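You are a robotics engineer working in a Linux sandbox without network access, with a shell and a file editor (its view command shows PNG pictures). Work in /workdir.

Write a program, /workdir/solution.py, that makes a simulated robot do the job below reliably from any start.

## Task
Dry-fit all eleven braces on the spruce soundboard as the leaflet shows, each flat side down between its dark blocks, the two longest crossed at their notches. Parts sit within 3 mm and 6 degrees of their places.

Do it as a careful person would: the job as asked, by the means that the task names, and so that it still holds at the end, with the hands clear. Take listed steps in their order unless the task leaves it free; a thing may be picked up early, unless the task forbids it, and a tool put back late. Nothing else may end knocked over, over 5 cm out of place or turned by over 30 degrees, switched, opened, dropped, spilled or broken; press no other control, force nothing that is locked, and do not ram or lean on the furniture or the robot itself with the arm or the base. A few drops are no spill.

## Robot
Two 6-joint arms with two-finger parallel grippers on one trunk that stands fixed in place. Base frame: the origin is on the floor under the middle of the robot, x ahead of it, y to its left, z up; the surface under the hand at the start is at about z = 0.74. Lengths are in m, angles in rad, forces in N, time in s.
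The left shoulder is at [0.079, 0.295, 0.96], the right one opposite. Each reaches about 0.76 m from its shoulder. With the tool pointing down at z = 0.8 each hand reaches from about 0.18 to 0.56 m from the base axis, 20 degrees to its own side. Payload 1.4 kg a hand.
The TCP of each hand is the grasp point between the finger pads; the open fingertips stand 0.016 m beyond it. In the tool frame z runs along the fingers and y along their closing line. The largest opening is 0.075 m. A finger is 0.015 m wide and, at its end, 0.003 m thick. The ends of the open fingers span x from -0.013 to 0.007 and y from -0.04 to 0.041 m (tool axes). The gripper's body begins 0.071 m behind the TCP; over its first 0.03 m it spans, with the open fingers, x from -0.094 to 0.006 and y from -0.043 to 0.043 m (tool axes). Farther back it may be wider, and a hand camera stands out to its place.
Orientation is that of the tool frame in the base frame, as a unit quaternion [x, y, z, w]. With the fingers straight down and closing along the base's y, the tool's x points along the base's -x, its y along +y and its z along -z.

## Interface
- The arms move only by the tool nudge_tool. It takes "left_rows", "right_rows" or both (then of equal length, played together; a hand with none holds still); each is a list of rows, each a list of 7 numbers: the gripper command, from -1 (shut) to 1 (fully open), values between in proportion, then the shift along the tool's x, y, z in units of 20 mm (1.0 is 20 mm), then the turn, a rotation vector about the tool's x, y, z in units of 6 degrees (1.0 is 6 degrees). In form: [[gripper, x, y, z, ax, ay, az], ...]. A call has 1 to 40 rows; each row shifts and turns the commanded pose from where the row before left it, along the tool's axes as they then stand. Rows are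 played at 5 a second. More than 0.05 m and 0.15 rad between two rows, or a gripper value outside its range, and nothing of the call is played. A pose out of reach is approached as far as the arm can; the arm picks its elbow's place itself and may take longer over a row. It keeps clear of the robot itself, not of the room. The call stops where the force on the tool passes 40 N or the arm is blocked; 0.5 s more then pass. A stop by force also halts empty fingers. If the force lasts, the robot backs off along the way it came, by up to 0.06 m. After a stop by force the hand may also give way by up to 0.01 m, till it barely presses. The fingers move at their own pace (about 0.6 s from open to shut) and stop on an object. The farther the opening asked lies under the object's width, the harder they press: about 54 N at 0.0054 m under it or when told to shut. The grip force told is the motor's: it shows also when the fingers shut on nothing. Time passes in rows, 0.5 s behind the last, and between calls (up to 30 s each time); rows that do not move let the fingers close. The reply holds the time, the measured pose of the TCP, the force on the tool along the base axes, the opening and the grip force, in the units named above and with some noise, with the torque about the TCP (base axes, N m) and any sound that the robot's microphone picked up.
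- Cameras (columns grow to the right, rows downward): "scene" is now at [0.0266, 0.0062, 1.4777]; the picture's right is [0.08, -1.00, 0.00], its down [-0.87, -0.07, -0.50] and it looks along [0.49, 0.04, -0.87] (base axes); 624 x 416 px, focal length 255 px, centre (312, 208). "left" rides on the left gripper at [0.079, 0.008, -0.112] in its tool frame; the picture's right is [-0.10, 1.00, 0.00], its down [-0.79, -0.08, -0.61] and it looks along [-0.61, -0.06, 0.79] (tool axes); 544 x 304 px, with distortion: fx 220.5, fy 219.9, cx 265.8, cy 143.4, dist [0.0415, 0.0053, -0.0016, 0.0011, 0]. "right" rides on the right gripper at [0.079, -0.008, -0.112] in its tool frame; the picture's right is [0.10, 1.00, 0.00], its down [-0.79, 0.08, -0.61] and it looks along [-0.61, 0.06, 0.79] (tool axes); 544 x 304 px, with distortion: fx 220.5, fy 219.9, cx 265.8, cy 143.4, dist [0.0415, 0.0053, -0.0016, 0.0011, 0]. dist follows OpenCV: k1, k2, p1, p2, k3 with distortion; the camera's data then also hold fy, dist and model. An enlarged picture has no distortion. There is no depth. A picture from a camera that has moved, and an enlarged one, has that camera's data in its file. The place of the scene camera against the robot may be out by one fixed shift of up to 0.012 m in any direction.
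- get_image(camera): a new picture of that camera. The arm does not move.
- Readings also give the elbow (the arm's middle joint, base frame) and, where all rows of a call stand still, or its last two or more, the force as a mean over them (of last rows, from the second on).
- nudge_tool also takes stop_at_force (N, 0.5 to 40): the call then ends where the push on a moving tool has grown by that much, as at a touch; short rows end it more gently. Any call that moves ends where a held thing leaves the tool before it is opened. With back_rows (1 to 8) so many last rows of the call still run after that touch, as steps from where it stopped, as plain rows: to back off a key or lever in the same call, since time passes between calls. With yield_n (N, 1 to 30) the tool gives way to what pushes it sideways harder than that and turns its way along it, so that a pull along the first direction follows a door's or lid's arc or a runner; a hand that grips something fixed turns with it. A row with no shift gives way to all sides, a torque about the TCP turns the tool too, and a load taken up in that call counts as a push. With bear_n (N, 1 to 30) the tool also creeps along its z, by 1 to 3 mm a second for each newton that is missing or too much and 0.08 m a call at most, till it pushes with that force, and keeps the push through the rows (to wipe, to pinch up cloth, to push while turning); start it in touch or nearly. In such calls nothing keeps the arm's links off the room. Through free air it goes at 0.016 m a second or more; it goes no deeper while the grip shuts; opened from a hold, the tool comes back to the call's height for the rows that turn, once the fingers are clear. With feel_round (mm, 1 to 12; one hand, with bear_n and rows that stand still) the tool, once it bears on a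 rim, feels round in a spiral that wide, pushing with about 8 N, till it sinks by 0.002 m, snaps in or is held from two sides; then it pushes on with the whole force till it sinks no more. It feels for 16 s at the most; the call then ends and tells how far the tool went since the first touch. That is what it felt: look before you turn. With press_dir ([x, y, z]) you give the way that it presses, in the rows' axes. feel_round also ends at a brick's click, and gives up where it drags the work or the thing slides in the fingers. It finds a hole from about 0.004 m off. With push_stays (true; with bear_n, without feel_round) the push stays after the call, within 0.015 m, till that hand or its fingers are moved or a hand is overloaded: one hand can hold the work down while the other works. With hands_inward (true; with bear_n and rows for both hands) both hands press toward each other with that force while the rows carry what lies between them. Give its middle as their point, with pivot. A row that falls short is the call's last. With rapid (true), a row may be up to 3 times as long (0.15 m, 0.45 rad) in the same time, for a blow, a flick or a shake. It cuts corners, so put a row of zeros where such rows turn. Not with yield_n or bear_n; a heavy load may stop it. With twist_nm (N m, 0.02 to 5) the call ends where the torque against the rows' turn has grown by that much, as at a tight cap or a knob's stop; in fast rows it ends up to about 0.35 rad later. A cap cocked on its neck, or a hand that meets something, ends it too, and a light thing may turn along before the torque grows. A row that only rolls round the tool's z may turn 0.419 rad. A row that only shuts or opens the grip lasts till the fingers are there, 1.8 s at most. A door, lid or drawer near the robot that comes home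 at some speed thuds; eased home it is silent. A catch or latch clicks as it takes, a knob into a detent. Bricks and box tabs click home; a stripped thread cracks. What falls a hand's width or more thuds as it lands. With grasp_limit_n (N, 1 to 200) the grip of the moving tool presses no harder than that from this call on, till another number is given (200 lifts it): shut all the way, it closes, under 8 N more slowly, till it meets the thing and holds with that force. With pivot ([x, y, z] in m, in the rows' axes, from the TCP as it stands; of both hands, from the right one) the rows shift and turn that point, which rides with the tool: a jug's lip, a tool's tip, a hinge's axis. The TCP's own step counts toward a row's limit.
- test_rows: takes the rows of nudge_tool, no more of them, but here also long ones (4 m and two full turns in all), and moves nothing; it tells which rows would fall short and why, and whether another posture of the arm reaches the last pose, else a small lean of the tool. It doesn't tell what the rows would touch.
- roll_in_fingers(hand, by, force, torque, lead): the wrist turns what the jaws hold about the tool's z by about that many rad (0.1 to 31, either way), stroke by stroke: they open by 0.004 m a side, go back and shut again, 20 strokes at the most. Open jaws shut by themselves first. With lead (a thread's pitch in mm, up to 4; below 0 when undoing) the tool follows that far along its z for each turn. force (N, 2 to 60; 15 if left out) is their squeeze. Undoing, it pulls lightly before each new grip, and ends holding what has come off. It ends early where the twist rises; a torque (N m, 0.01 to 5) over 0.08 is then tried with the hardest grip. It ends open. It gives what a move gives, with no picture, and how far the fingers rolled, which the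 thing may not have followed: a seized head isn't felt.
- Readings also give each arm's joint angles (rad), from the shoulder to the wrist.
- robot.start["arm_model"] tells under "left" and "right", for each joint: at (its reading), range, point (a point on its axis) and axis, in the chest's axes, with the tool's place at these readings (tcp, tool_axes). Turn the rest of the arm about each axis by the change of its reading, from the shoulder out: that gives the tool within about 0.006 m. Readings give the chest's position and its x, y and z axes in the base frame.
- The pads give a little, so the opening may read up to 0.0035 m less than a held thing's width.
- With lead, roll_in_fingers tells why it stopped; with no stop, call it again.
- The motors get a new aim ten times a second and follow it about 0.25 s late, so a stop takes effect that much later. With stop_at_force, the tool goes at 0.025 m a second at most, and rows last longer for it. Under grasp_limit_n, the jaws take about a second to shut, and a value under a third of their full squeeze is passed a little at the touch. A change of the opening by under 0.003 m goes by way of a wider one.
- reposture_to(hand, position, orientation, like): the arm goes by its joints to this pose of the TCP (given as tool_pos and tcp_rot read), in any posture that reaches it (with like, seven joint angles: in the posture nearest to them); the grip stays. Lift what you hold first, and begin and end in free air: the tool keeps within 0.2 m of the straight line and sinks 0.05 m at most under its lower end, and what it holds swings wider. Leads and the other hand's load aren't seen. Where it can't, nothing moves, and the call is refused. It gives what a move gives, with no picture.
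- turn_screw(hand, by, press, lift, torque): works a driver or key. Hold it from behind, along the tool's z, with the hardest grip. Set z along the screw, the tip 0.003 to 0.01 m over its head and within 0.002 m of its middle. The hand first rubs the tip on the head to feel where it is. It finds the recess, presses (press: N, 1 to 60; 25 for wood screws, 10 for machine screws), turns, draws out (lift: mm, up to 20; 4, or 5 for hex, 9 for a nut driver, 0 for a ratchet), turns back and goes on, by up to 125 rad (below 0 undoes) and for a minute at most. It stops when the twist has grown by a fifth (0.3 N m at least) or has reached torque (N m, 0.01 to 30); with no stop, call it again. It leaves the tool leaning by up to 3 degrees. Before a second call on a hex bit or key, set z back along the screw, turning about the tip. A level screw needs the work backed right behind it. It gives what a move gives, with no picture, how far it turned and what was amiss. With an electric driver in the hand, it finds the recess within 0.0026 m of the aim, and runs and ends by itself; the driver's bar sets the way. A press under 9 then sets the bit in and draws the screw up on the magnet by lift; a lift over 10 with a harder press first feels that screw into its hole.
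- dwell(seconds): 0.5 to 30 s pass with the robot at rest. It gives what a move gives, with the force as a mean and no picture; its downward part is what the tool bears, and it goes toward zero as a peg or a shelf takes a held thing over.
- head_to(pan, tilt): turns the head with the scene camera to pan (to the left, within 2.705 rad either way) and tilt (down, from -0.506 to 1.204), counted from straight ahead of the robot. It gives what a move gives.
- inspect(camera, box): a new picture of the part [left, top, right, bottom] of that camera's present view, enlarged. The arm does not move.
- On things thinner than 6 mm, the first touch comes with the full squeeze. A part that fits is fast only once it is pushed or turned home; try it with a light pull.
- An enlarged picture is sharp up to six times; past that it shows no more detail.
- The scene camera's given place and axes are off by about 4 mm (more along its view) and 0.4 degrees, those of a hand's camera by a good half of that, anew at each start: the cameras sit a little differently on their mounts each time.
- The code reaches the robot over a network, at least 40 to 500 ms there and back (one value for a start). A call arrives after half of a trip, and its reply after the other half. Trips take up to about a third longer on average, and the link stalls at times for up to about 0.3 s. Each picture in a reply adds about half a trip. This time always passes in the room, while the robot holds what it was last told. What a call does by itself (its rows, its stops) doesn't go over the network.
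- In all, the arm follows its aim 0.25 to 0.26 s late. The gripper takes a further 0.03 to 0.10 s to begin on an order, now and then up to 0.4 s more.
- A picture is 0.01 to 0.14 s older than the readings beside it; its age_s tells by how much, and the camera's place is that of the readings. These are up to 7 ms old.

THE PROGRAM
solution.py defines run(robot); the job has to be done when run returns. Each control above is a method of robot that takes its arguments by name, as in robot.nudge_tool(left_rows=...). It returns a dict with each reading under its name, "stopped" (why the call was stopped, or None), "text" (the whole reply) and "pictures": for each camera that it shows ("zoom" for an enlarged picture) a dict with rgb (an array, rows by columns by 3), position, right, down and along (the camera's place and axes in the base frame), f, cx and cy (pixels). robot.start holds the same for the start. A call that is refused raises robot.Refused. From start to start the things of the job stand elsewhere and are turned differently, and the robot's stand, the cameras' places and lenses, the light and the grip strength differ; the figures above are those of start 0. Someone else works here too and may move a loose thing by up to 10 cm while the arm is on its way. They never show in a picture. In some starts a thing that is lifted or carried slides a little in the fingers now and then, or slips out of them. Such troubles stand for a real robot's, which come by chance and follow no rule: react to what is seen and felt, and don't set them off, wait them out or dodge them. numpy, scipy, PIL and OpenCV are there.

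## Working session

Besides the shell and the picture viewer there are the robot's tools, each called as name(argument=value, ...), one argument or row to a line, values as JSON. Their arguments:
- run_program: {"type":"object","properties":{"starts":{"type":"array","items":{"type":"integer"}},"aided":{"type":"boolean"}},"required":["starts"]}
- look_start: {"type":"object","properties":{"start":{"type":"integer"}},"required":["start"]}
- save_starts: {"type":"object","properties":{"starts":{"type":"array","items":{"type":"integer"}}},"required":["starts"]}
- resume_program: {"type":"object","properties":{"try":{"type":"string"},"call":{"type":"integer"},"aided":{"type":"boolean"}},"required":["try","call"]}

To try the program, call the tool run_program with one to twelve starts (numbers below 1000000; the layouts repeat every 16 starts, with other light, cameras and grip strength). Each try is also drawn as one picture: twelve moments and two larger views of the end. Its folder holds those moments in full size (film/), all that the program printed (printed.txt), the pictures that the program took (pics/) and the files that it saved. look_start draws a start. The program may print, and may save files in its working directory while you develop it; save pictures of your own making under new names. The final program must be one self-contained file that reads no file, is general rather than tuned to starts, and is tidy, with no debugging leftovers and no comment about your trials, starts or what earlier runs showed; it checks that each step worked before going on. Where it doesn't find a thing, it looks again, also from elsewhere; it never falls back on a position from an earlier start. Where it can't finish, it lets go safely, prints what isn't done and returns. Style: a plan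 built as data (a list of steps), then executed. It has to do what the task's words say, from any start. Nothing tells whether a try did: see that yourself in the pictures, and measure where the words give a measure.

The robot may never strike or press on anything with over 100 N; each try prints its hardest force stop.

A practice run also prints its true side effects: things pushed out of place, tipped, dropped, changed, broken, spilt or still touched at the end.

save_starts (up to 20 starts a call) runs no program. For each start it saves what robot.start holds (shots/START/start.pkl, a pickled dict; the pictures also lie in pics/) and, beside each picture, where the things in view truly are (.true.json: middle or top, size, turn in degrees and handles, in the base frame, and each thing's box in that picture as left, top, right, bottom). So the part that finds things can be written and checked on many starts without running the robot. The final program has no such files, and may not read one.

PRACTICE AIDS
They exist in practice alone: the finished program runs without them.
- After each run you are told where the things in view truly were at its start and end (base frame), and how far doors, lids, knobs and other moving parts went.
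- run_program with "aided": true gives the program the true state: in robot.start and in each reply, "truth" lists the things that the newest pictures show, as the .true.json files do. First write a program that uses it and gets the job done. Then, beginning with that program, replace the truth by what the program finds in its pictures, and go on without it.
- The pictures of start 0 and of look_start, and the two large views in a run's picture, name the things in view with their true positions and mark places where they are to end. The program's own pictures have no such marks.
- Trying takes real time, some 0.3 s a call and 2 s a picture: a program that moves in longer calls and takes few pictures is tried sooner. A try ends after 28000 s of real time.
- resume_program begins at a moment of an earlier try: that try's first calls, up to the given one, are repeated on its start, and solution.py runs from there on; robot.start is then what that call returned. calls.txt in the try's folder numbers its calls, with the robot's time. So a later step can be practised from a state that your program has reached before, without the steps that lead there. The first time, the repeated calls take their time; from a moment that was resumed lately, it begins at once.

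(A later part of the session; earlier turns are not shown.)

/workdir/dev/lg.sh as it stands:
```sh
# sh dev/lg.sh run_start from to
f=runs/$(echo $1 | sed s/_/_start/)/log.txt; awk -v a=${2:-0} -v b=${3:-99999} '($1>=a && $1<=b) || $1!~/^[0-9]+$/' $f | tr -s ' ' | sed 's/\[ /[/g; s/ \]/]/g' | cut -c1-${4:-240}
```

```bash
cd /workdir && cat src/b_fit.py; cat dev/t32.py; cat dev/hooks.py
```

```text
# ---------------------------------------------------------------- fitting shapes to pictures

class Body:
    """A pose, against a parent body if there is one. With a spread (in its own axes) a fit may move it."""

    def __init__(self, local, spread=None, parent=None):
        self.prior, self.local, self.parent = local.copy(), local.copy(), parent
        self.information = None if spread is None else np.diag(1 / np.square(spread))
        self.covariance = None if spread is None else np.diag(np.square(spread))

    @property
    def T(self):
        return self.local if self.parent is None else self.parent.T @ self.local

    def as_fitted(self):
        """A new body whose prior is what the last fit left of this one."""
        body = Body(self.T)
        body.information = np.linalg.inv(self.covariance)
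        return body

    def undo_fit(self):
        self.local, self.covariance = self.prior.copy(), np.linalg.inv(self.information)

    def free_links(self):
        above = [] if self.parent is None else self.parent.free_links()
        return above if self.information is None else above + [self]


class View:
    """An undistorted picture, taken by the body camera."""

    def __init__(self, picture, camera):
        self.rgb = np.asarray(picture["rgb"]).astype(np.float32)
        self.f = picture["f"]
        self.centre = np.array([picture["cx"], picture["cy"]]) - 0.5
        self.camera = camera
        self.hidden = np.zeros(self.rgb.shape[:2], np.uint8)
        self.aligned = True  # False where the soundboard's blocks belie the camera's pose.

    @property
    def T(self):
        return self.camera.T

    def taken_by(self, camera):
        view = copy.copy(self)
        view.camera = camera
        return view

    def project(self, points):
        X = apply(inv(self.T), points)
        return self.f * X[..., :2] / np.maximum(X[..., 2:], 1e-3) + self.centre, X[..., 2]

    def rays(self, pixels):
        xy = (np.asarray(pixels, float) - self.centre) / self.f
        return np.concatenate([xy, np.ones_like(xy[..., :1])], -1) @ self.T[:3, :3].T

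    def on_level(self, pixels, z):
        rays, eye = self.rays(pixels), self.T[:3, 3]
        return eye + rays * (z - eye[2]) / rays[..., 2:]

    def inside(self, pixels, margin=0.0):
        size = np.array(self.rgb.shape[1::-1]) - 1
        return ((pixels >= margin) & (pixels <= size - margin)).all(-1)

    def sample(self, pixels, image=None):
        pixels = pixels.astype(np.float32)
        return cv2.remap(self.rgb if image is None else image, pixels[..., 0], pixels[..., 1],
                         cv2.INTER_LINEAR, borderMode=cv2.BORDER_REPLICATE)

    def paint(self, solids, grow=0):
        """Mask of convex solids, each given by its corners."""
        mask = np.zeros(self.rgb.shape[:2], np.uint8)
        to_camera, near = inv(self.T), 0.012
        for corners in solids:
            X = apply(to_camera, corners)
            front, back = X[X[:, 2] >= near], X[X[:, 2] < near]
            if not len(front):
                continue
            if len(back):
                part = (near - front[:, None, 2:]) / (back[None, :, 2:] - front[:, None, 2:])
                front = np.vstack([front, (front[:, None] + part * (back - front[:, None])).reshape(-1, 3)])
            pixels = self.f * front[:, :2] / front[:, 2:] + self.centre
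            cv2.fillConvexPoly(mask, cv2.convexHull(np.round(pixels * 4).astype(np.int32)), 1, shift=2)
        return grown(mask, grow)


def grown(mask, by):
    if by < 1:
        return mask
    return cv2.dilate(mask, cv2.getStructuringElement(cv2.MORPH_ELLIPSE, (2 * int(by) + 1,) * 2))


def lookup(mask, pixels):
    columns = np.clip(np.round(pixels[..., 0]), 0, mask.shape[1] - 1).astype(int)
    rows = np.clip(np.round(pixels[..., 1]), 0, mask.shape[0] - 1).astype(int)
    return mask[rows, columns]


def loft_edges(sections, spacing):
    """Points along the edges of a solid through convex sections: place, direction, both face normals."""
    following = np.roll(sections, -1, 1)
    faces = unit(np.cross(following[1:] - sections[:-1], sections[1:] - following[:-1]))
    cap = np.tile(unit(np.cross(*(sections[0, 1:3] - sections[0, 0]))), (1, sections.shape[1], 1))
    faces = np.concatenate([-cap, faces, cap])
    edges = []

    def add(a, b, one, other):
        length = np.linalg.norm(b - a)
        if length > 0.001 and one @ other < 0.93:
            count = max(round(length / spacing), min(4, round(length / 0.0016)), 1)
            parts = (np.arange(count) + 0.75) / (count + 0.5)
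            edges.extend([a + part * (b - a), (b - a) / length, one, other] for part in parts)

    for i, j in np.ndindex(sections.shape[:2]):
        add(sections[i, j], following[i, j], faces[i, j], faces[i + 1, j])
        if i:
            add(sections[i - 1, j], sections[i, j], faces[i, j], faces[i, j - 1])
    return np.array(edges)


def prism(outline, length):
    """The two sections of an anticlockwise (y, z) outline drawn out along x."""
    return np.array([[[end * length / 2, y, z] for y, z in outline] for end in (-1, 1)])


def moved_edges(T, edges):
    out = edges @ T[:3, :3].T
    out[:, 0] += T[:3, 3]
    return out


class Shape:
    """Something that can be fitted to pictures: convex solids, and weighted points along their edges."""
    SMEAR = (-1, 0, 1)  # Pixels along an edge over which its colours are averaged.

    def __init__(self, solids, edges):
        self.solids, self.edges, self.weights = solids, edges, np.ones(len(edges))

    def shows(self, faces, facing):
        """Which edges to look for, given their faces' normals and how many of the two face the camera."""
        return facing == 1


class Sighting:
    """The edges of one shape in one view. The shape says what its edges look like."""
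    CHOICES = 3

    def __init__(self, view, shape, body, relief=None, hidden=None):
        self.view, self.shape, self.body, self.relief = view, shape, body, relief
        self.hidden = view.hidden if hidden is None else hidden
        self.points = np.zeros((0, 3))
        self.miss = np.zeros(0)
        self.in_frame = 0

    def visible(self):
        """The edge points that should show: index, pixel, outward normal, whether lit and whether on a crease."""
        view, T, eye = self.view, self.body.T, self.view.T[:3, 3]
        edges = moved_edges(T, self.shape.edges)
        pixels, depth = view.project(edges[:, 0])
        facing = (edges[:, 2:] * (eye - edges[:, :1])).sum(2) > 0
        order = np.argsort(-3 * facing - edges[:, 2:, 2], axis=1)
        faces = np.take_along_axis(edges[:, 2:], order[..., None], 1)
        shows = self.shape.shows(faces, facing.sum(1))
        index = np.flatnonzero(shows & (depth > 0.02) & view.inside(pixels, 3))
        P, D, pixels, faces = edges[index, 0], edges[index, 1], pixels[index], faces[index]
        crease = facing[index].all(1)
        outward = faces[:, 1] + np.where(crease, -1, 1)[:, None] * faces[:, 0]
        across = np.cross(D, eye - P)
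        normals = unit((across @ view.T[:3, :3])[:, :2]) * np.sign((across * outward).sum(1))[:, None]
        own = view.paint([apply(T, solid) for solid in self.shape.solids])
        keep = (lookup(own, pixels + 1.8 * normals) + lookup(own, pixels + 3 * normals) == 0) | crease
        self.in_frame = keep.sum()
        for along in (-2, 0, 2):
            keep &= lookup(self.hidden, pixels + along * normals) == 0
        if self.relief is not None:
            keep &= ~self.relief.hides(P, eye)
        return index[keep], pixels[keep], normals[keep], faces[keep, 0, 2] > 0.5, crease[keep]

    def search(self, reach):
        """Finds, across each edge point, the likeliest edges within reach (pixels)."""
        index, pixels, self.normals, lit, crease = self.visible()
        self.points, self.weights = self.shape.edges[index, 0], self.shape.weights[index]
        if not len(pixels):
            return
        along = np.arange(-math.ceil(reach) - 2, math.ceil(reach) + 2.1, 0.5)
        tangents = self.normals[:, ::-1] * [1, -1]
        lines = pixels[:, None] + along[:, None] * self.normals[:, None]
        colours = np.mean([self.view.sample(lines + k * tangents[:, None]) for k in self.shape.SMEAR], 0)
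        strength = self.shape.edge_strength(colours, lit[:, None], crease[:, None])
        before, middle, after = strength[:, :-2], strength[:, 1:-1], strength[:, 2:]
        peaks = np.where((middle >= before) & (middle > after), middle, 0)
        best = np.argsort(-peaks, 1)[:, :self.CHOICES]
        before, middle, after, peaks = (np.take_along_axis(a, best, 1) for a in (before, middle, after, peaks))
        fine = np.clip(0.5 * (before - after) / np.minimum(before - 2 * middle + after, -1e-6), -0.5, 0.5)
        self.found = (pixels * self.normals).sum(1)[:, None] + along[4] + 0.5 * (best + fine)
        self.trust = np.clip(peaks, 0, 1) * np.sqrt(np.maximum(peaks, 0) / np.maximum(peaks[:, :1], 1e-6))

    def equations(self, scale):
        """Misses in pixels, their weights, the points in the world and the misses' gradients there."""
        X = apply(self.body.T, self.points)
        pixels, depth = self.view.project(X)
        misses = (pixels * self.normals).sum(1)[:, None] - self.found
        weights = self.trust / (1 + (misses / scale) ** 2) ** 2
        rows, best = np.arange(len(X)), weights.argmax(1)
        self.miss = np.where(self.trust[rows, best] > 0.15, misses[rows, best], np.inf)
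        slant = -((pixels - self.view.centre) * self.normals).sum(1, keepdims=True)
        gradient = np.hstack([self.view.f * self.normals, slant]) / depth[:, None]
        return misses[rows, best], weights[rows, best] * self.weights, X, gradient @ self.view.T[:3, :3].T

    def hits(self, within=1.0):
        return np.abs(self.miss) < within

    def share(self):
        """The part of the expected outline that was found."""
        return self.hits().sum() / (len(self.miss) + 2)

    def belied(self):
        """Whether a good stretch of the outline should show, and does not."""
        return len(self.miss) > 25 and self.hits(1.5).mean() < 0.5


def fit(sightings, reaches):
    """Moves the free bodies till the shapes' edges lie on the edges in the pictures."""
    bodies = list(dict.fromkeys(b for s in sightings for b in s.body.free_links() + s.view.camera.free_links()))
    place = {b: slice(6 * i, 6 * i + 6) for i, b in enumerate(bodies)}
    size = 6 * len(bodies)
    for reach in reaches:
        for s in sightings:
            s.search(reach)
        for scale in (0.7 * reach, 0.5 * reach, 0.4 * reach):
            H, g = np.zeros((size, size)), np.zeros(size)
            for b in bodies:
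                H[place[b], place[b]] += b.information
                g[place[b]] += b.information @ offset(b.local, b.prior)
            for s in sightings:
                if not len(s.points):
                    s.miss = np.zeros(0)
                    continue
                miss, weight, X, gradient = s.equations(scale)
                J = np.zeros((len(X), size))
                for mover, sign in ((s.body, 1), (s.view.camera, -1)):
                    for b in mover.free_links():
                        local = gradient @ b.T[:3, :3]
                        J[:, place[b]] += sign * np.hstack([local, np.cross(apply(inv(b.T), X), local)])
                weight = weight / max(1.0, scale) ** 2
                H += J.T @ (J * weight[:, None])
                g -= J.T @ (weight * miss)
            change = np.linalg.solve(H, g)
            for b in bodies:
                b.local = b.local @ motion(change[place[b]])
    covariance = np.linalg.inv(H)
    for b in bodies:
        b.covariance = covariance[place[b], place[b]]


def hunt(sightings, mover, spread):
    """Rough search, ahead of a fit, for the pose of mover that lays the shapes on the blobs they make."""
    random, spread = np.random.default_rng(0), np.asarray(spread)
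    tries = random.normal(size=(4000, 6))
    tries[0] = 0
    clues = [s.shape.blobs(s.view) * (s.hidden == 0) for s in sightings]
    for stage in range(7):
        turns = Rotation.from_rotvec(tries[:, 3:] * spread[3:]).as_matrix()
        score = -0.002 * np.square(tries).sum(1)
        for s, clue in zip(sightings, clues):
            X = apply(inv(mover.T) @ s.body.T, s.shape.middles) @ turns.transpose(0, 2, 1)
            pixels, _ = s.view.project(apply(mover.T, X + (tries[:, :3] * spread[:3])[:, None]))
            score += (lookup(clue, pixels) * s.view.inside(pixels)).mean(1)
        best = tries[np.argsort(-score)[:25]]
        tries = np.vstack([best, np.repeat(best, 32, 0) + random.normal(size=(800, 6)) * 0.35 * 0.65 ** stage])
    change = motion(best[0] * spread)
    mover.local = mover.local @ (change if mover in sightings[0].body.free_links() else inv(change))


def blurred(image, sigma):
    return cv2.GaussianBlur(image.astype(np.float32), (0, 0), sigma)
exec(open('dev/lib.py').read())
# re-run locate offline: python3 dev/t32.py run[:call] ...
def redo(run,L,l):
    sv=[x for x in L if x['tag']=='survey' and x['call']<=l['call']][-1]
    b,arms,_=state_at(run,sv['call'])
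    name=l['views'][0]['S'][0][0];T=l['views'][0]['S'][0][1]
    prev=[x for x in L if x['call']<l['call']][-1]
    for r,X in zip(b.braces,prev['braces']): r.T=X
    c=[r for r in b.braces if r.shape.name==name and r.T is not None and np.linalg.norm(r.T[:3,3]-T[:3,3])<.03]
    if not c: return
    br=min(c,key=lambda r:np.linalg.norm(r.T[:3,3]-T[:3,3]))
    views=[]
    for d in l['views']:
        v,_=view_of(d);v.camera=Body(d['prior']);v.camera.information=d['info'];v.camera.covariance=np.linalg.inv(d['info']);views.append(v)
    h=min(HANDS,key=lambda h:np.linalg.norm(l['arms'][h][0][:3,3]-views[-1].T[:3,3]));arm=arms[h];A=l['arms'][h][0]
    ins=Inspector(None,arms,b);v=views[-1];v.camera=Body(A@arm.model.mount,2*arm.model.doubt(arm.model.joints_for(A),np.zeros(6)))
    ins.align(v,[6,3,2,2]);al=offset(v.camera.prior,v.T)*1e3;n=len(LAST[0][0].miss)
    T0=br.T
    try: cam=ins.locate(br,views);r='ok'
    except Setback: r='FAIL'
    S=LAST[0]
    print(run,l['call'],name[:12],r,n,'al',np.round(al).astype(int),'tot',np.round(offset(v.camera.prior,S[-1].view.T)*1e3).astype(int),'sd',np.round(np.diag(v.camera.information)**-.5*1e3).astype(int),' '.join('%d/%d'%(s.hits().sum(),len(s.miss)) for s in S),'%.2f'%likeness(S),'q',br.shape.footing(S[0].body.T)[1],flush=True)
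LAST=[None];_fit=fit
def fit(S,r): LAST[0]=S;return _fit(S,r)
for a in sys.argv[1:]:
    run,*c=a.split(':');L=looks(run)
    for l in L:
        if l['tag']=='examine' and (not c or str(l['call']) in c): redo(run,L,l)


# ======== dev hooks
import pickle, time, traceback
np.set_printoptions(precision=1, suppress=True, linewidth=200, sign=' ')
DEV = dict(n=0, fit=None, ws=None, truth=[], calls=0, t=0, al=[])
_fit = fit
def fit(S, r):
    DEV['fit'] = S
    return _fit(S, r)
_call = Link.call
def _call2(s, k, **kw):
    DEV['calls'] += 1
    r = _call(s, k, **kw)
    if r.get('truth'): DEV['truth'] = r['truth'] + [t for t in DEV['truth'] if DEV['calls'] - DEV.get('tc', 0) < 2 and not any(u['name'] == t['name'] and np.allclose(u['centre'], t['centre'], atol=.005) for u in r['truth'])]; DEV['tc'] = DEV['calls']
    DEV['t'] = r.get('time', DEV['t'])
    if k == 'inspect' and DEV.get('last') == kw and DEV.get('lk') == 'dwell': DEV['al'].append('w')
    if k != 'dwell': DEV['last'] = kw
    DEV['lk'] = k
    if k in ('nudge_tool', 'reposture_to'):
        odd = [l for l in r['text'].splitlines() if not l.startswith(('time', 'left_', 'right_', 'chest', 'head')) and 'joints allow' not in l and (r['stopped'] or 'stops so far' not in l)]
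        key = ''.join(c for c in ' '.join(odd) if not c.isdigit())
        if DEV.setdefault(key, 0) < 3 and odd or r['stopped']: log('TEXT', k, ' | '.join(odd)[:300])
        DEV[key] += 1
    return r
Link.call = _call2
def yaw_of(T): return math.atan2(T[1, 0], T[0, 0])
def log(*a):
    with open('log.txt', 'a') as f: print('%4d %4.0f' % (DEV['calls'], DEV['t']), *a, file=f)
def ends(shape, T, seat): return (apply(inv(seat) @ T, shape.ends) - shape.ends).ravel()[[0, 1, 4, 2, 5]] * 1e3
def nearest_seat(shape, T):
    return min((s for sl in LEAFLET_ORDER if sl.shape is shape for s in sl.seats(DEV['ws'].bench.soundboard)), key=lambda s: np.linalg.norm(offset(s, T)))
def keep(tag, S=None, extra=()):
    S = S or DEV['fit']; views = list(dict.fromkeys(s.view for s in S)); out = []
    for v in views + list(extra):
        out.append(dict(jpg=cv2.imencode('.jpg', v.rgb.astype('u1')[..., ::-1], [1, 94, cv2.IMWRITE_JPEG_SAMPLING_FACTOR, cv2.IMWRITE_JPEG_SAMPLING_FACTOR_444])[1], f=v.f, centre=v.centre, T=v.T, hidden=cv2.imencode('.png', v.hidden)[1], prior=v.camera.prior, info=v.camera.information,
                        S=[(getattr(s.shape, 'name', 'blocks'), s.body.T, s.points.astype('f4'), s.miss.astype('f4')) for s in S if s.view is v]))
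    b = DEV['ws'].bench
    with open('looks.pkl', 'ab') as f: pickle.dump(dict(call=DEV['calls'], tag=tag, views=out, board=b.soundboard, braces=[r.T for r in b.braces], truth=DEV['truth'], arms={h: (a.T, a.hold, a.model.mount, a.sense('finger_gap')) for h, a in DEV['ws'].arms.items()},
        models={h: (a.model.numbers, a.model.covariance, a.model.told_mount) for h, a in DEV['ws'].arms.items()} if tag == 'survey' else None, scene_error=b.scene_error, spruce={h: [np.median(c, 0)] for h, c in DEV['ws'].spruce.items() if c}), f)
    return ' '.join('%d/%d' % (s.hits().sum(), len(s.miss)) for s in S)
def hook(cls, name, before=None, after=None):
    f = getattr(cls, name)
    def g(*a, **k):
        c = before(*a) if before else None
        try: DEV['ret'] = None; DEV['ret'] = r = f(*a, **k); return r
        except Setback as e:
            if not hasattr(e, 'told'): e.told = 1; log('SETBACK', e)
            raise
        finally:
            if after:
                try: after(c, *a)
                except Exception as e: log('hook failed', name, repr(e))
    setattr(cls, name, g)
def dpick(p):
    G = inv(p.hold); return '%s%+.0f/%.0f q%d roll%.0f c%.1f' % (p.arm.hand[0].upper(), apply(G, PAD_POINT)[0] * 1e3, math.asin(-G[0, 2] * np.sign(G[0, 0])) / DEG, gripped_quarter(p.hold), np.linalg.norm(offset(G, p.grip)[3:]) / DEG, p.cost)
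def where(arm):
    if arm.load is None or DEV.get('seat') is None: return ''
    return 'ends %s' % ends(arm.load.shape, arm.T @ arm.hold, DEV['seat'])
hook(Workshop, '__init__', lambda w, r: DEV.update(ws=w))
hook(Workshop, 'pick_up', lambda w, b, p: (DEV.update(seat=None), log('== PICK', b.shape.name, dpick(p), b.T[:3, 3] * 1e3)))
hook(Workshop, 'hand_over', lambda w, g, T, p: (DEV.update(seat=T), log('== HANDOVER', dpick(p), T[:3, 3] * 1e3)))
hook(Workshop, 'insert', lambda w, a, T: (DEV.update(seat=T), log('== INSERT')))
hook(Workshop, 'lower', None, lambda c, *a: DEV['ret'] is not None and not DEV['ret'] and log('NOTDOWN'))
hook(Workshop, 'put_down', lambda w, a, T: (DEV.update(seat=T), log('== PUT', T[:3, 3] * 1e3)))
hook(Workshop, 'nudge', lambda w, b, a, s, e: log('== NUDGE', b.shape.name, apply(inv(b.T), apply(s, FINGERTIP)) * 1e3, (e - s)[:2, 3] * 1e3, 'at', b.T[:2, 3] * 1e3, 'yaw %.0f' % (yaw_of(b.T) / DEG), 'tilt %.0f' % (math.acos(-s[2, 2]) / DEG)))
hook(Workshop, 'search', lambda w, b: log('== SEARCH', b.shape.name))
hook(Workshop, 'calibrate', None, lambda c, w, a: log('calib', a.hand, len(a.model.samples), np.std([offset(a.model.camera(q, l)[0], s) for q, l, s, _ in a.model.samples], 0) * 1e3))
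hook(Workshop, 'close_on', lambda w, b, p, g: offset(g, p.arm.T), lambda c, w, b, p, g: log('  close: off', c[:3] * 1e3, 'gap %.1f of %.1f' % (p.arm.sense('finger_gap') * 1e3, p.width * 1e3), 'F', p.arm.sense('grasp_force')))
hook(Inspector, 'align', None, lambda c, i, v, r: DEV['al'].append('%.0f%%%d' % (100 * DEV['fit'][0].share(), len(DEV['fit'][0].miss))))
def al():
    s = ','.join(DEV['al']); DEV['al'] = []; return s
def tru(shape, T):
    c = [t for t in DEV['truth'] if t['name'] == shape.name]
    if not c: return ''
    t = min(c, key=lambda t: np.linalg.norm(t['centre'] - T[:3, 3])); z = apply(T, shape.corners)[:, 2] * 1e3
    return 'TRUE d%s t%d(%.0f)' % (np.round((apply(T, shape.middle) - t['centre']) * 1e3).astype(int), t['tilt'], math.acos(min(T[2, 2], 1)) / DEG)
def _ex(c, i, b, views):
    S = [s for s in DEV['fit'] if s.shape is b.shape]; T = S[0].body.T; e = ends(b.shape, T, nearest_seat(b.shape, T))
    log('  examine', al(), keep('examine'), '%.2f' % likeness(S[1:]), 'SEAT %s' % e if np.abs(e).max() < 30 else 'moved %s' % ends(b.shape, T, c), 'roll %.0f' % (offset(c, T)[3] / DEG), 'cam', (S[-1].view.T - views[-1].camera.prior)[:3, 3] * 1e3, tru(b.shape, T))
hook(Inspector, 'locate', lambda i, b, v: b.T, _ex)
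hook(Inspector, 'view_across', None, lambda *a: DEV.update(across=DEV['ret']))
def _lh(c, i, a):
    S = [s for s in DEV['fit'] if s.shape is a.load.shape]
    log('  inhand' if DEV['ret'] else 'UNSURE', al(), keep('inhand', extra=[] if DEV['across'].aligned else [DEV['across']]), S and '%.2f' % likeness(S[1:] or S), 'slid', ends(a.load.shape, a.hold, c), where(a), tru(a.load.shape, a.T @ a.hold))
    if np.abs(ends(a.load.shape, a.hold, c)).max() > 3.5: log('SLID', offset(c, a.hold) * [1e3, 1e3, 1e3, 57, 57, 57])
hook(Inspector, 'look_in_hand', lambda w, a: a.hold, _lh)
def _cr(c, a, goal, *r):
    if a.load is not None and DEV.get('seat') is not None: log('  creep', np.round(offset(DEV['seat'], goal @ a.hold)[:3] * 1e3).astype(int), where(a))
    if a.load is None and a.opening == 0: log('  tip', (apply(a.T, FINGERTIP) - apply(goal, FINGERTIP)) * 1e3)
hook(Arm, 'creep', None, _cr)
hook(Arm, 'home_in', lambda a, g, *r: (DEV['calls'], a.T), lambda c, a, g, *r: log('  home', DEV['calls'] - c[0], (c[1] - g)[:3, 3] * 1e3, (a.T - g)[:3, 3] * 1e3))
hook(Bench, 'find_braces', lambda b, v, s: DEV.update(over=v), lambda c, b, v, s: v.f < 1000 and log('  sought', keep('search', [Sighting(v, BLOCKS, Body(b.soundboard))]), [r.shape.name for r in b.missing()]))
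def _sv(c, w):
    b = w.bench; keep('survey', [Sighting(DEV['over'], BLOCKS, Body(b.soundboard))])
    log('survey', ''.join('X' if b.seated_in(s) else '.' for s in LEAFLET_ORDER), 'board', offset(c, b.soundboard)[[0, 1, 5]] * 1e3 if c is not None else b.soundboard[:2, 3] * 1e3, *(['MISSING', [r.shape.name for r in b.missing()]] if b.missing() else []))
    if c is not None and np.abs(offset(c, b.soundboard)[:2]).max() > .001: log('BOARD MOVED')
hook(Workshop, 'survey', lambda w: w.bench.soundboard, _sv)
_run = run
def run(robot):
    t0 = time.time()
    try: _run(robot)
    except Exception: log(traceback.format_exc()); print(traceback.format_exc()[-600:])
    print('end', DEV['t'], 'real %.0f cpu %.0f' % (time.time() - t0, time.process_time()))
```

```bash
cd /workdir && sed -n 260,700p src/g_work.py
```

```text
        if len(arm.model.samples) < 8:
            raise Rethink(f"the {arm.hand} camera did not find the soundboard often enough")

    def search(self, brace):
        """Looks for a missing brace with the hands' cameras: round where it last was, then all over the table."""
        places = [(x, y, TRAY_Z) for y in np.linspace(-0.56, 0.56, 6) for x in (0.3, 0.5, 0.7)]
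        if brace.last_place is not None:
            near = brace.last_place[:2] + self.random.normal(size=(6, 2)) * np.linspace(0, 0.08, 6)[:, None]
            places = [(x, y, TRAY_Z) for x, y in near] + places
        for arm in self.arms.values():
            arm.opening = arm.WIDEST
        for arm, T in filter(None, (lookout(self.arms.values(), self.bench, place, self.random) for place in places)):
            self.travel(arm, T)
            self.bench.find_braces(self.inspector.view_from(arm), self.spruce[arm.hand])
            if brace.T is not None:
                return
        raise Setback(f"the {brace.shape.name} is nowhere to be seen")

    def approach(self, arm, brace, T):
        """Goes to above the tool pose T, looking at a brace on the way. Returns T as it follows that brace."""
        views, seemed = [self.inspector.view_from_head(brace.shape, brace.T)], brace.T
        arm.opening = arm.WIDEST
        for station in (side_view(arm, self.bench, brace, arm.lifted(T), self.random), arm.lifted(T)):
            self.travel(arm, station)
            views.append(self.inspector.view_from(arm))
        was_loose = brace in self.bench.loose()
        arm.trust(self.inspector.locate(brace, views))
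        if was_loose and brace not in self.bench.loose() or np.linalg.norm(offset(seemed, brace.T)[3:]) > 25 * DEG:
            raise Rethink(f"the {brace.shape.name} lies otherwise than it seemed")
        return brace.T @ inv(seemed) @ T

    # ------------------------------------------------------------ handling

    def pick_up(self, brace, pick):
        arm = pick.arm
        ready, room = self.approach(arm, brace, brace.T @ pick.ready), Room(self.bench.relief(brace))
        brace.attempts += 1
        if not room.admits(arm, ready, pick.span + 3 * MM):
            raise Rethink(f"the chosen grip on the {brace.shape.name} does not fit")
        arm.opening = room.opening(ready, pick.span)
        arm.settle(shifted(ready, (brace.shape.height + 10 * MM) * EZ))
        arm.creep(shifted(ready, MM * EZ), 2 * MM)
        arm.home_in(ready, MM)
        if pick.span > pick.width + 2 * MM:
            arm.creep(brace.T @ pick.grip, MM, -0.5 * self.BEARING * EZ)
        self.close_on(brace, pick, brace.T @ pick.grip)
        arm.rise()
        brace.attempts = 0

    def close_on(self, brace, pick, goal):
        arm = pick.arm
        arm.set_opening(0)
        if not arm.grips(pick.width):
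            arm.set_opening(max(pick.span, arm.sense("finger_gap")) + 8 * MM)
            raise Setback(f"the fingers did not get hold of the {brace.shape.name}")
        arm.load, arm.hold = brace, squared(brace.shape, inv(arm.T) @ goal @ pick.hold)
        brace.T, brace.held = None, True

    def let_go(self, arm, T):
        """Opens the fingers a little round a brace that rests at T, and draws them up and away."""
        brace, width = arm.load, arm.load.shape.across(gripped_quarter(arm.hold))[0]
        arm.relax()
        arm.set_opening(Room(self.bench.relief()).opening(shifted(arm.T, 2 * MM * EZ), width))
        arm.load, brace.T, brace.held = None, T, False
        arm.rise()

    def put_down(self, arm, T):
        self.travel(arm, arm.lifted(T @ inv(arm.hold)))
        planned = carrying(arm.load.shape, T, arm.hold)
        self.inspector.look_in_hand(arm)
        goal = carrying(arm.load.shape, T, arm.hold)
        if not Room(self.bench.relief()).admits(arm, goal, arm.sense("finger_gap")):
            goal = planned
        arm.settle(shifted(goal, 0.025 * EZ))
        arm.creep(shifted(goal, 3 * MM * EZ), 2 * MM)
        arm.creep(goal, MM, -self.BEARING * EZ)
        self.let_go(arm, T)

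    def insert(self, arm, seat):
        """Lowers the held brace between its blocks, lets go once it is down, and checks that it sits."""
        brace = arm.load
        self.travel(arm, arm.lifted(carrying(brace.shape, seat, arm.hold)))
        for _ in range(3):
            if self.lower(arm, seat):
                break
            arm.rise()
        else:
            raise Setback(f"the {brace.shape.name} does not go down between its blocks")
        self.let_go(arm, seat)
        arm.set_opening(arm.WIDEST)
        views = [self.inspector.view_from(arm)]
        self.travel(arm, side_view(arm, self.bench, brace, arm.aim, self.random))
        views.append(self.inspector.view_from(arm))
        self.stand_clear()
        self.inspector.locate(brace, [self.inspector.view_from_head(brace.shape, seat)] + views)
        if not sits(brace.shape, brace.T, seat):
            raise Setback(f"the {brace.shape.name} does not sit between its blocks")
        brace.T = seat

    def lower(self, arm, seat):
        """One try to bring the held brace down into its seat. True if it is down.

        The short cross brace first straddles the long one beside its notch, which guides it lengthwise.
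        It gets one stroke toward the notch and no more, since groping up there could tip the long one over.
        """
        shape, room = arm.load.shape, Room(self.bench.relief())
        landing = seat @ pose(None, np.array([0, 6, 5]) * MM * (shape is SHORT_CROSS))

        def look():
            seen = self.inspector.look_in_hand(arm)
            if not (seen and room.admits(arm, carrying(shape, seat, arm.hold), shape.width)):
                raise Rethink(f"the {shape.name} needs a new grip")

        look()
        arm.settle(carrying(shape, shifted(landing, 22 * MM * EZ), arm.hold))
        look()
        arm.creep(carrying(shape, landing, arm.hold), 1.5 * MM)
        self.bear_down(arm, seat, landing)
        if shape is SHORT_CROSS and standing_off(arm, seat)[2] < 12 * MM:
            self.draw(arm, seat, 0, -4 * MM, 0)
            if standing_off(arm, seat)[2] < 6 * MM:
                self.bear_down(arm, seat, seat)
        for low_enough in (2.8 * MM, 1.3 * MM):
            if standing_off(arm, seat)[2] > (4 if shape is SHORT_CROSS else 12) * MM:
                break
            for change in self.GROPING:
                if standing_off(arm, seat)[2] > low_enough:
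                    self.draw(arm, seat, *change)
                    self.bear_down(arm, seat, seat)
            self.inspector.look_in_hand(arm, slides=())
            if standing_off(arm, seat)[2] < 1.8 * MM:
                return True
        return False

    def bear_down(self, arm, seat, T, pull=np.zeros(3)):
        """Presses the held brace lightly on what it rests on, aiming it at the pose T as seen from above."""
        T = shifted(T, (seat[2, 3] + max(standing_off(arm, seat)[2] - MM, 0) - T[2, 3]) * EZ)
        point = apply(arm.hold, bearing_point(arm.load.shape))
        arm.creep(carrying(arm.load.shape, T, arm.hold), 0.7 * MM, pull - self.BEARING * EZ, point)

    def draw(self, arm, seat, along, across, turn):
        """Draws the held brace over its seat, pulling harder till the friction yields or the brace sinks."""
        start = standing_off(arm, seat)
        target = np.array([along, across, start[2]])
        way = unit(target - start)
        for pull in self.PULLS:
            self.bear_down(arm, seat, seat @ pose(rot(turn * EZ), target), pull * seat[:3, :3] @ way)
            left = target - standing_off(arm, seat)
            if left[2] > (2.5 if arm.load.shape is SHORT_CROSS else 1.2) * MM or left @ way < MM:
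                return

    def hand_over(self, giver, T, pick):
        brace, taker = giver.load, pick.arm
        self.travel(giver, T @ inv(giver.hold))
        planned = giver.hold
        if not self.inspector.look_in_hand(giver) or distance(planned, giver.hold, 0.05) > 5 * MM:
            raise Rethink(f"the {brace.shape.name} needs a new grip")
        goal = giver.T @ giver.hold @ pick.grip
        taker.opening = pick.width + 0.024
        taker.travel(goal @ STAND_OFF, self.bench.ground, giver)
        try:
            taker.settle(between(goal, goal @ STAND_OFF, 0.6))
            taker.creep(goal, 2.5 * MM)
            taker.home_in(goal, MM)
            self.close_on(brace, pick, goal)
            giver.set_opening(giver.sense("finger_gap") + 0.02)
            giver.load = None
        finally:
            leaving = giver if giver.load is None else taker
            leaving.load, leaving.opening = None, max(leaving.opening, 0.025)
            leaving.glide(leaving.aim @ STAND_OFF, 8 * MM)
        giver.travel(giver.lifted(giver.parking), self.bench.ground, taker)

    def nudge(self, brace, arm, start, end):
        """Slides a brace along the table with the shut fingers, which go from start to end."""
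        shift = (self.approach(arm, brace, start) - start)[:3, 3]
        start, end, arm.opening = shifted(start, shift), shifted(end, shift), 0.0
        arm.settle(shifted(start, 0.025 * EZ))
        leading = start[:3, 2] @ unit((end - start)[:3, 3]) > 0.3
        press = 0 if leading else self.BEARING / 3  # Tips that lead would dig into the mat.
        arm.creep(start, 1.5 * MM, -press * EZ)
        arm.creep(end, 2 * MM, -press * EZ)
        arm.rise()
        before = brace.T
        self.survey()
        if brace.T is not None and distance(before, brace.T, brace.shape.length / 2) < 5 * MM:
            brace.attempts += 1
            raise Rethink(f"the {brace.shape.name} did not shift")
        brace.attempts = 0

    # ------------------------------------------------------------ the job

    def fit_brace(self, slot):
        """Seats a brace in this slot, after any brace before it that has come out again."""
        while due := [s for s in self.bench.empty_slots() if LEAFLET_ORDER.index(s) <= LEAFLET_ORDER.index(slot)]:
            self.rounds += 1
            if self.rounds > self.ROUNDS:
                raise Setback(f"the {due[0].shape.name} gets no nearer to its place")
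            steps = self.steps_toward(due[0])
            self.perform(steps)
            if steps[-1].action in ("insert", "put_down"):
                self.survey()

    def planner(self, brace, slot):
        return Planner(self.arms, self.bench, brace, slot, self.random, 0.4 * self.setbacks)

    def steps_toward(self, slot):
        options = []
        for brace in self.bench.loose():
            if brace.shape is slot.shape:
                obstacle = self.bench.first_to_clear(brace, slot)
                option = (self.planner(obstacle, None) if obstacle else self.planner(brace, slot)).from_table()
                options.append(option and Option(option.cost + Planner.DETOUR_COST * bool(obstacle), option.steps))
        if any(options):
            return cheapest(options).steps
        for brace in self.bench.missing():
            if brace.shape is slot.shape:
                return [Step("search", (brace,))]
        raise Setback(f"the hands cannot get at the {slot.shape.name}")

    def steps_to_unload(self, arm):
        """Steps that put the held brace on a free spot. If it has turned in the fingers, the table turns it back."""
        shape = arm.load.shape
        slot = next((slot for slot in self.bench.empty_slots() if slot.shape is shape), None)
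        planner, usual = self.planner(arm.load, slot), grips(shape, gripped_quarter(arm.hold))[0]
        nearest = min(usual, key=lambda G: distance(G, inv(arm.hold), 0.05))
        for arm.hold in (arm.hold, inv(nearest)):
            option = planner.onto_spot(arm, arm.hold)
            if option:
                return option.steps
        raise Setback(f"there is no free spot for the {shape.name}")

    def let_go_anywhere(self):
        """The last resort for a brace that is still held: lowers it on whatever lies over the table's middle."""
        for arm in self.arms.values():
            if arm.load is not None:
                shape, middle = arm.load.shape, self.bench.soundboard[:3, 3]
                spots = [pose(rot(yaw * EZ), middle + (x, y, 0)) @ shape.rolled(gripped_quarter(arm.hold))
                         for x, y, yaw in self.random.uniform((-0.1, -0.3, -math.pi), (0, 0.3, math.pi), (300, 3))]
                poses = carrying(shape, spots, arm.hold)
                self.travel(arm, arm.lifted(poses[arm.model.strain(poses).argmin()]))
                points = apply(arm.T, arm.bulk())
                arm.creep(shifted(arm.T, (self.bench.relief().at(points) - points[:, 2]).max() * EZ), 2 * MM)
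                self.let_go(arm, arm.T @ arm.hold)


def run(robot):
    workshop = Workshop(robot)
    plan = [Step("get_ready", ())]
    plan += [Step("calibrate", (arm,)) for arm in workshop.arms.values()]
    plan += [Step("fit_brace", (slot,)) for slot in LEAFLET_ORDER]
    if not all(workshop.accomplish(step) for step in plan):
        for step in (Step("let_go_anywhere", ()), Step("stand_clear", ())):
            workshop.accomplish(step)
    undone = [slot.shape.name for slot in workshop.bench.empty_slots()]
    print("Not fitted: " + ", ".join(undone) if undone else "All eleven braces sit between their blocks.")
```

```bash
cd /workdir && cat dev/ed.py; python3 dev/t32.py 024_39:277:302:327 023_23:278; sh dev/lg.sh 024_39 255 360
```

```text
def sub(f, a, b, n=1):
    s = open(f).read(); assert a in s, (f, a); open(f, 'w').write(s.replace(a, b) if n == 0 else s.replace(a, b, n))
def span(f, a, b, new):
    s = open(f).read(); i = s.index(a); j = s.index(b, i) if b else len(s); open(f, 'w').write(s[:i] + new + s[j:])
A,B,C,D,E,F,G=['src/%s.py'%n for n in 'a_kin b_fit c_shapes d_survey e_arm f_plan g_work'.split()]
024_39 277 flat neck gr FAIL 284 al [ 3  0 -1  6 14  1] tot [ 3  0 -1  5 14  1] sd [ 1  1  1  4  4  4] 134/138 138/138 4/118 0.69 q 0
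024_39 302 flat neck gr FAIL 298 al [ 1  0 -1  3  9 -1] tot [ 1 -1 -1  2  9 -1] sd [ 1  1  1  4  4  4] 131/138 136/138 4/116 0.69 q 0
024_39 327 flat neck gr FAIL 268 al [ 2  0 -1  4 12 -2] tot [ 3  0 -1  4 12 -1] sd [ 1  1  1  4  4  4] 128/138 134/138 5/124 0.69 q 0
023_23 278 flat neck gr FAIL 310 al [ 3  1 -1  3 13 -4] tot [ 4  1  0  3 13 -4] sd [ 1  2  1  4  4  4] 121/123 117/117 16/118 0.67 q 0
 258 524 examine 93%525,91%555,98%751 283/287 189/220 216/273 0.73 SEAT [0. -0.4 -0.4 0.1 0.] roll 0 cam [-0.7 -0.9 -0.2] 
 266 524 survey XX......... board [0. -0. -0.]
 266 524 == PICK flat neck graft R+0/27 q0 roll0 c0.7 [554.6 -440. 740.3]
 277 548 SETBACK the flat neck graft does not lie where it was
 277 548 examine 0%0,0%0,w,w,74%284 136/138 136/138 6/118 0.58 moved [-1.8 0.4 1.8 0.7 1.8] roll 3 cam [-2.9 0.3 0.] 
 291 560 survey XX......... board [-0. -0. -0.]
 291 560 == PICK flat neck graft R-7/27 q0 roll0 c0.7 [554.5 -440. 740.3]
 302 586 SETBACK the flat neck graft does not lie where it was
 302 586 examine 0%0,0%0,w,w,50%304 132/138 137/138 3/116 0.58 moved [-1.8 1. 2.8 1.3 2.8] roll 0 cam [-1.9 -0.5 -0.] 
 316 598 survey XX......... board [0. 0. -0.]
 316 598 == PICK flat neck graft R-7/27 q0 roll0 c0.8 [554.5 -440. 740.3]
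 327 622 SETBACK the flat neck graft does not lie where it was
 327 622 examine 0%0,0%0,w,w,71%270 132/138 137/138 9/124 0.56 moved [-1. -0.2 -2.6 1.1 -1.2] roll -0 cam [-3.1 1.3 0.5] 
 341 634 survey XX......... board [-0. -0. -0.]
 341 634 == PICK flat neck graft R+0/37 q0 roll0 c0.8 [554.5 -440. 740.3]
 350 657 examine 0%0,0%0,w,74%451 137/138 137/138 92/104 0.87 moved [-0.8 -0.6 0.1 0.4 0.7] roll 1 cam [-1.7 0.8 0.2] 
 352 666 home 0 [-0.1 0.3 1.1] [-0.1 0.3 1.1]
 353 668 close: off [-0.8 0.3 -0.7] gap 14.3 of 15.0 F 23.1
 355 674 == PUT [335. 75. 740.]
```

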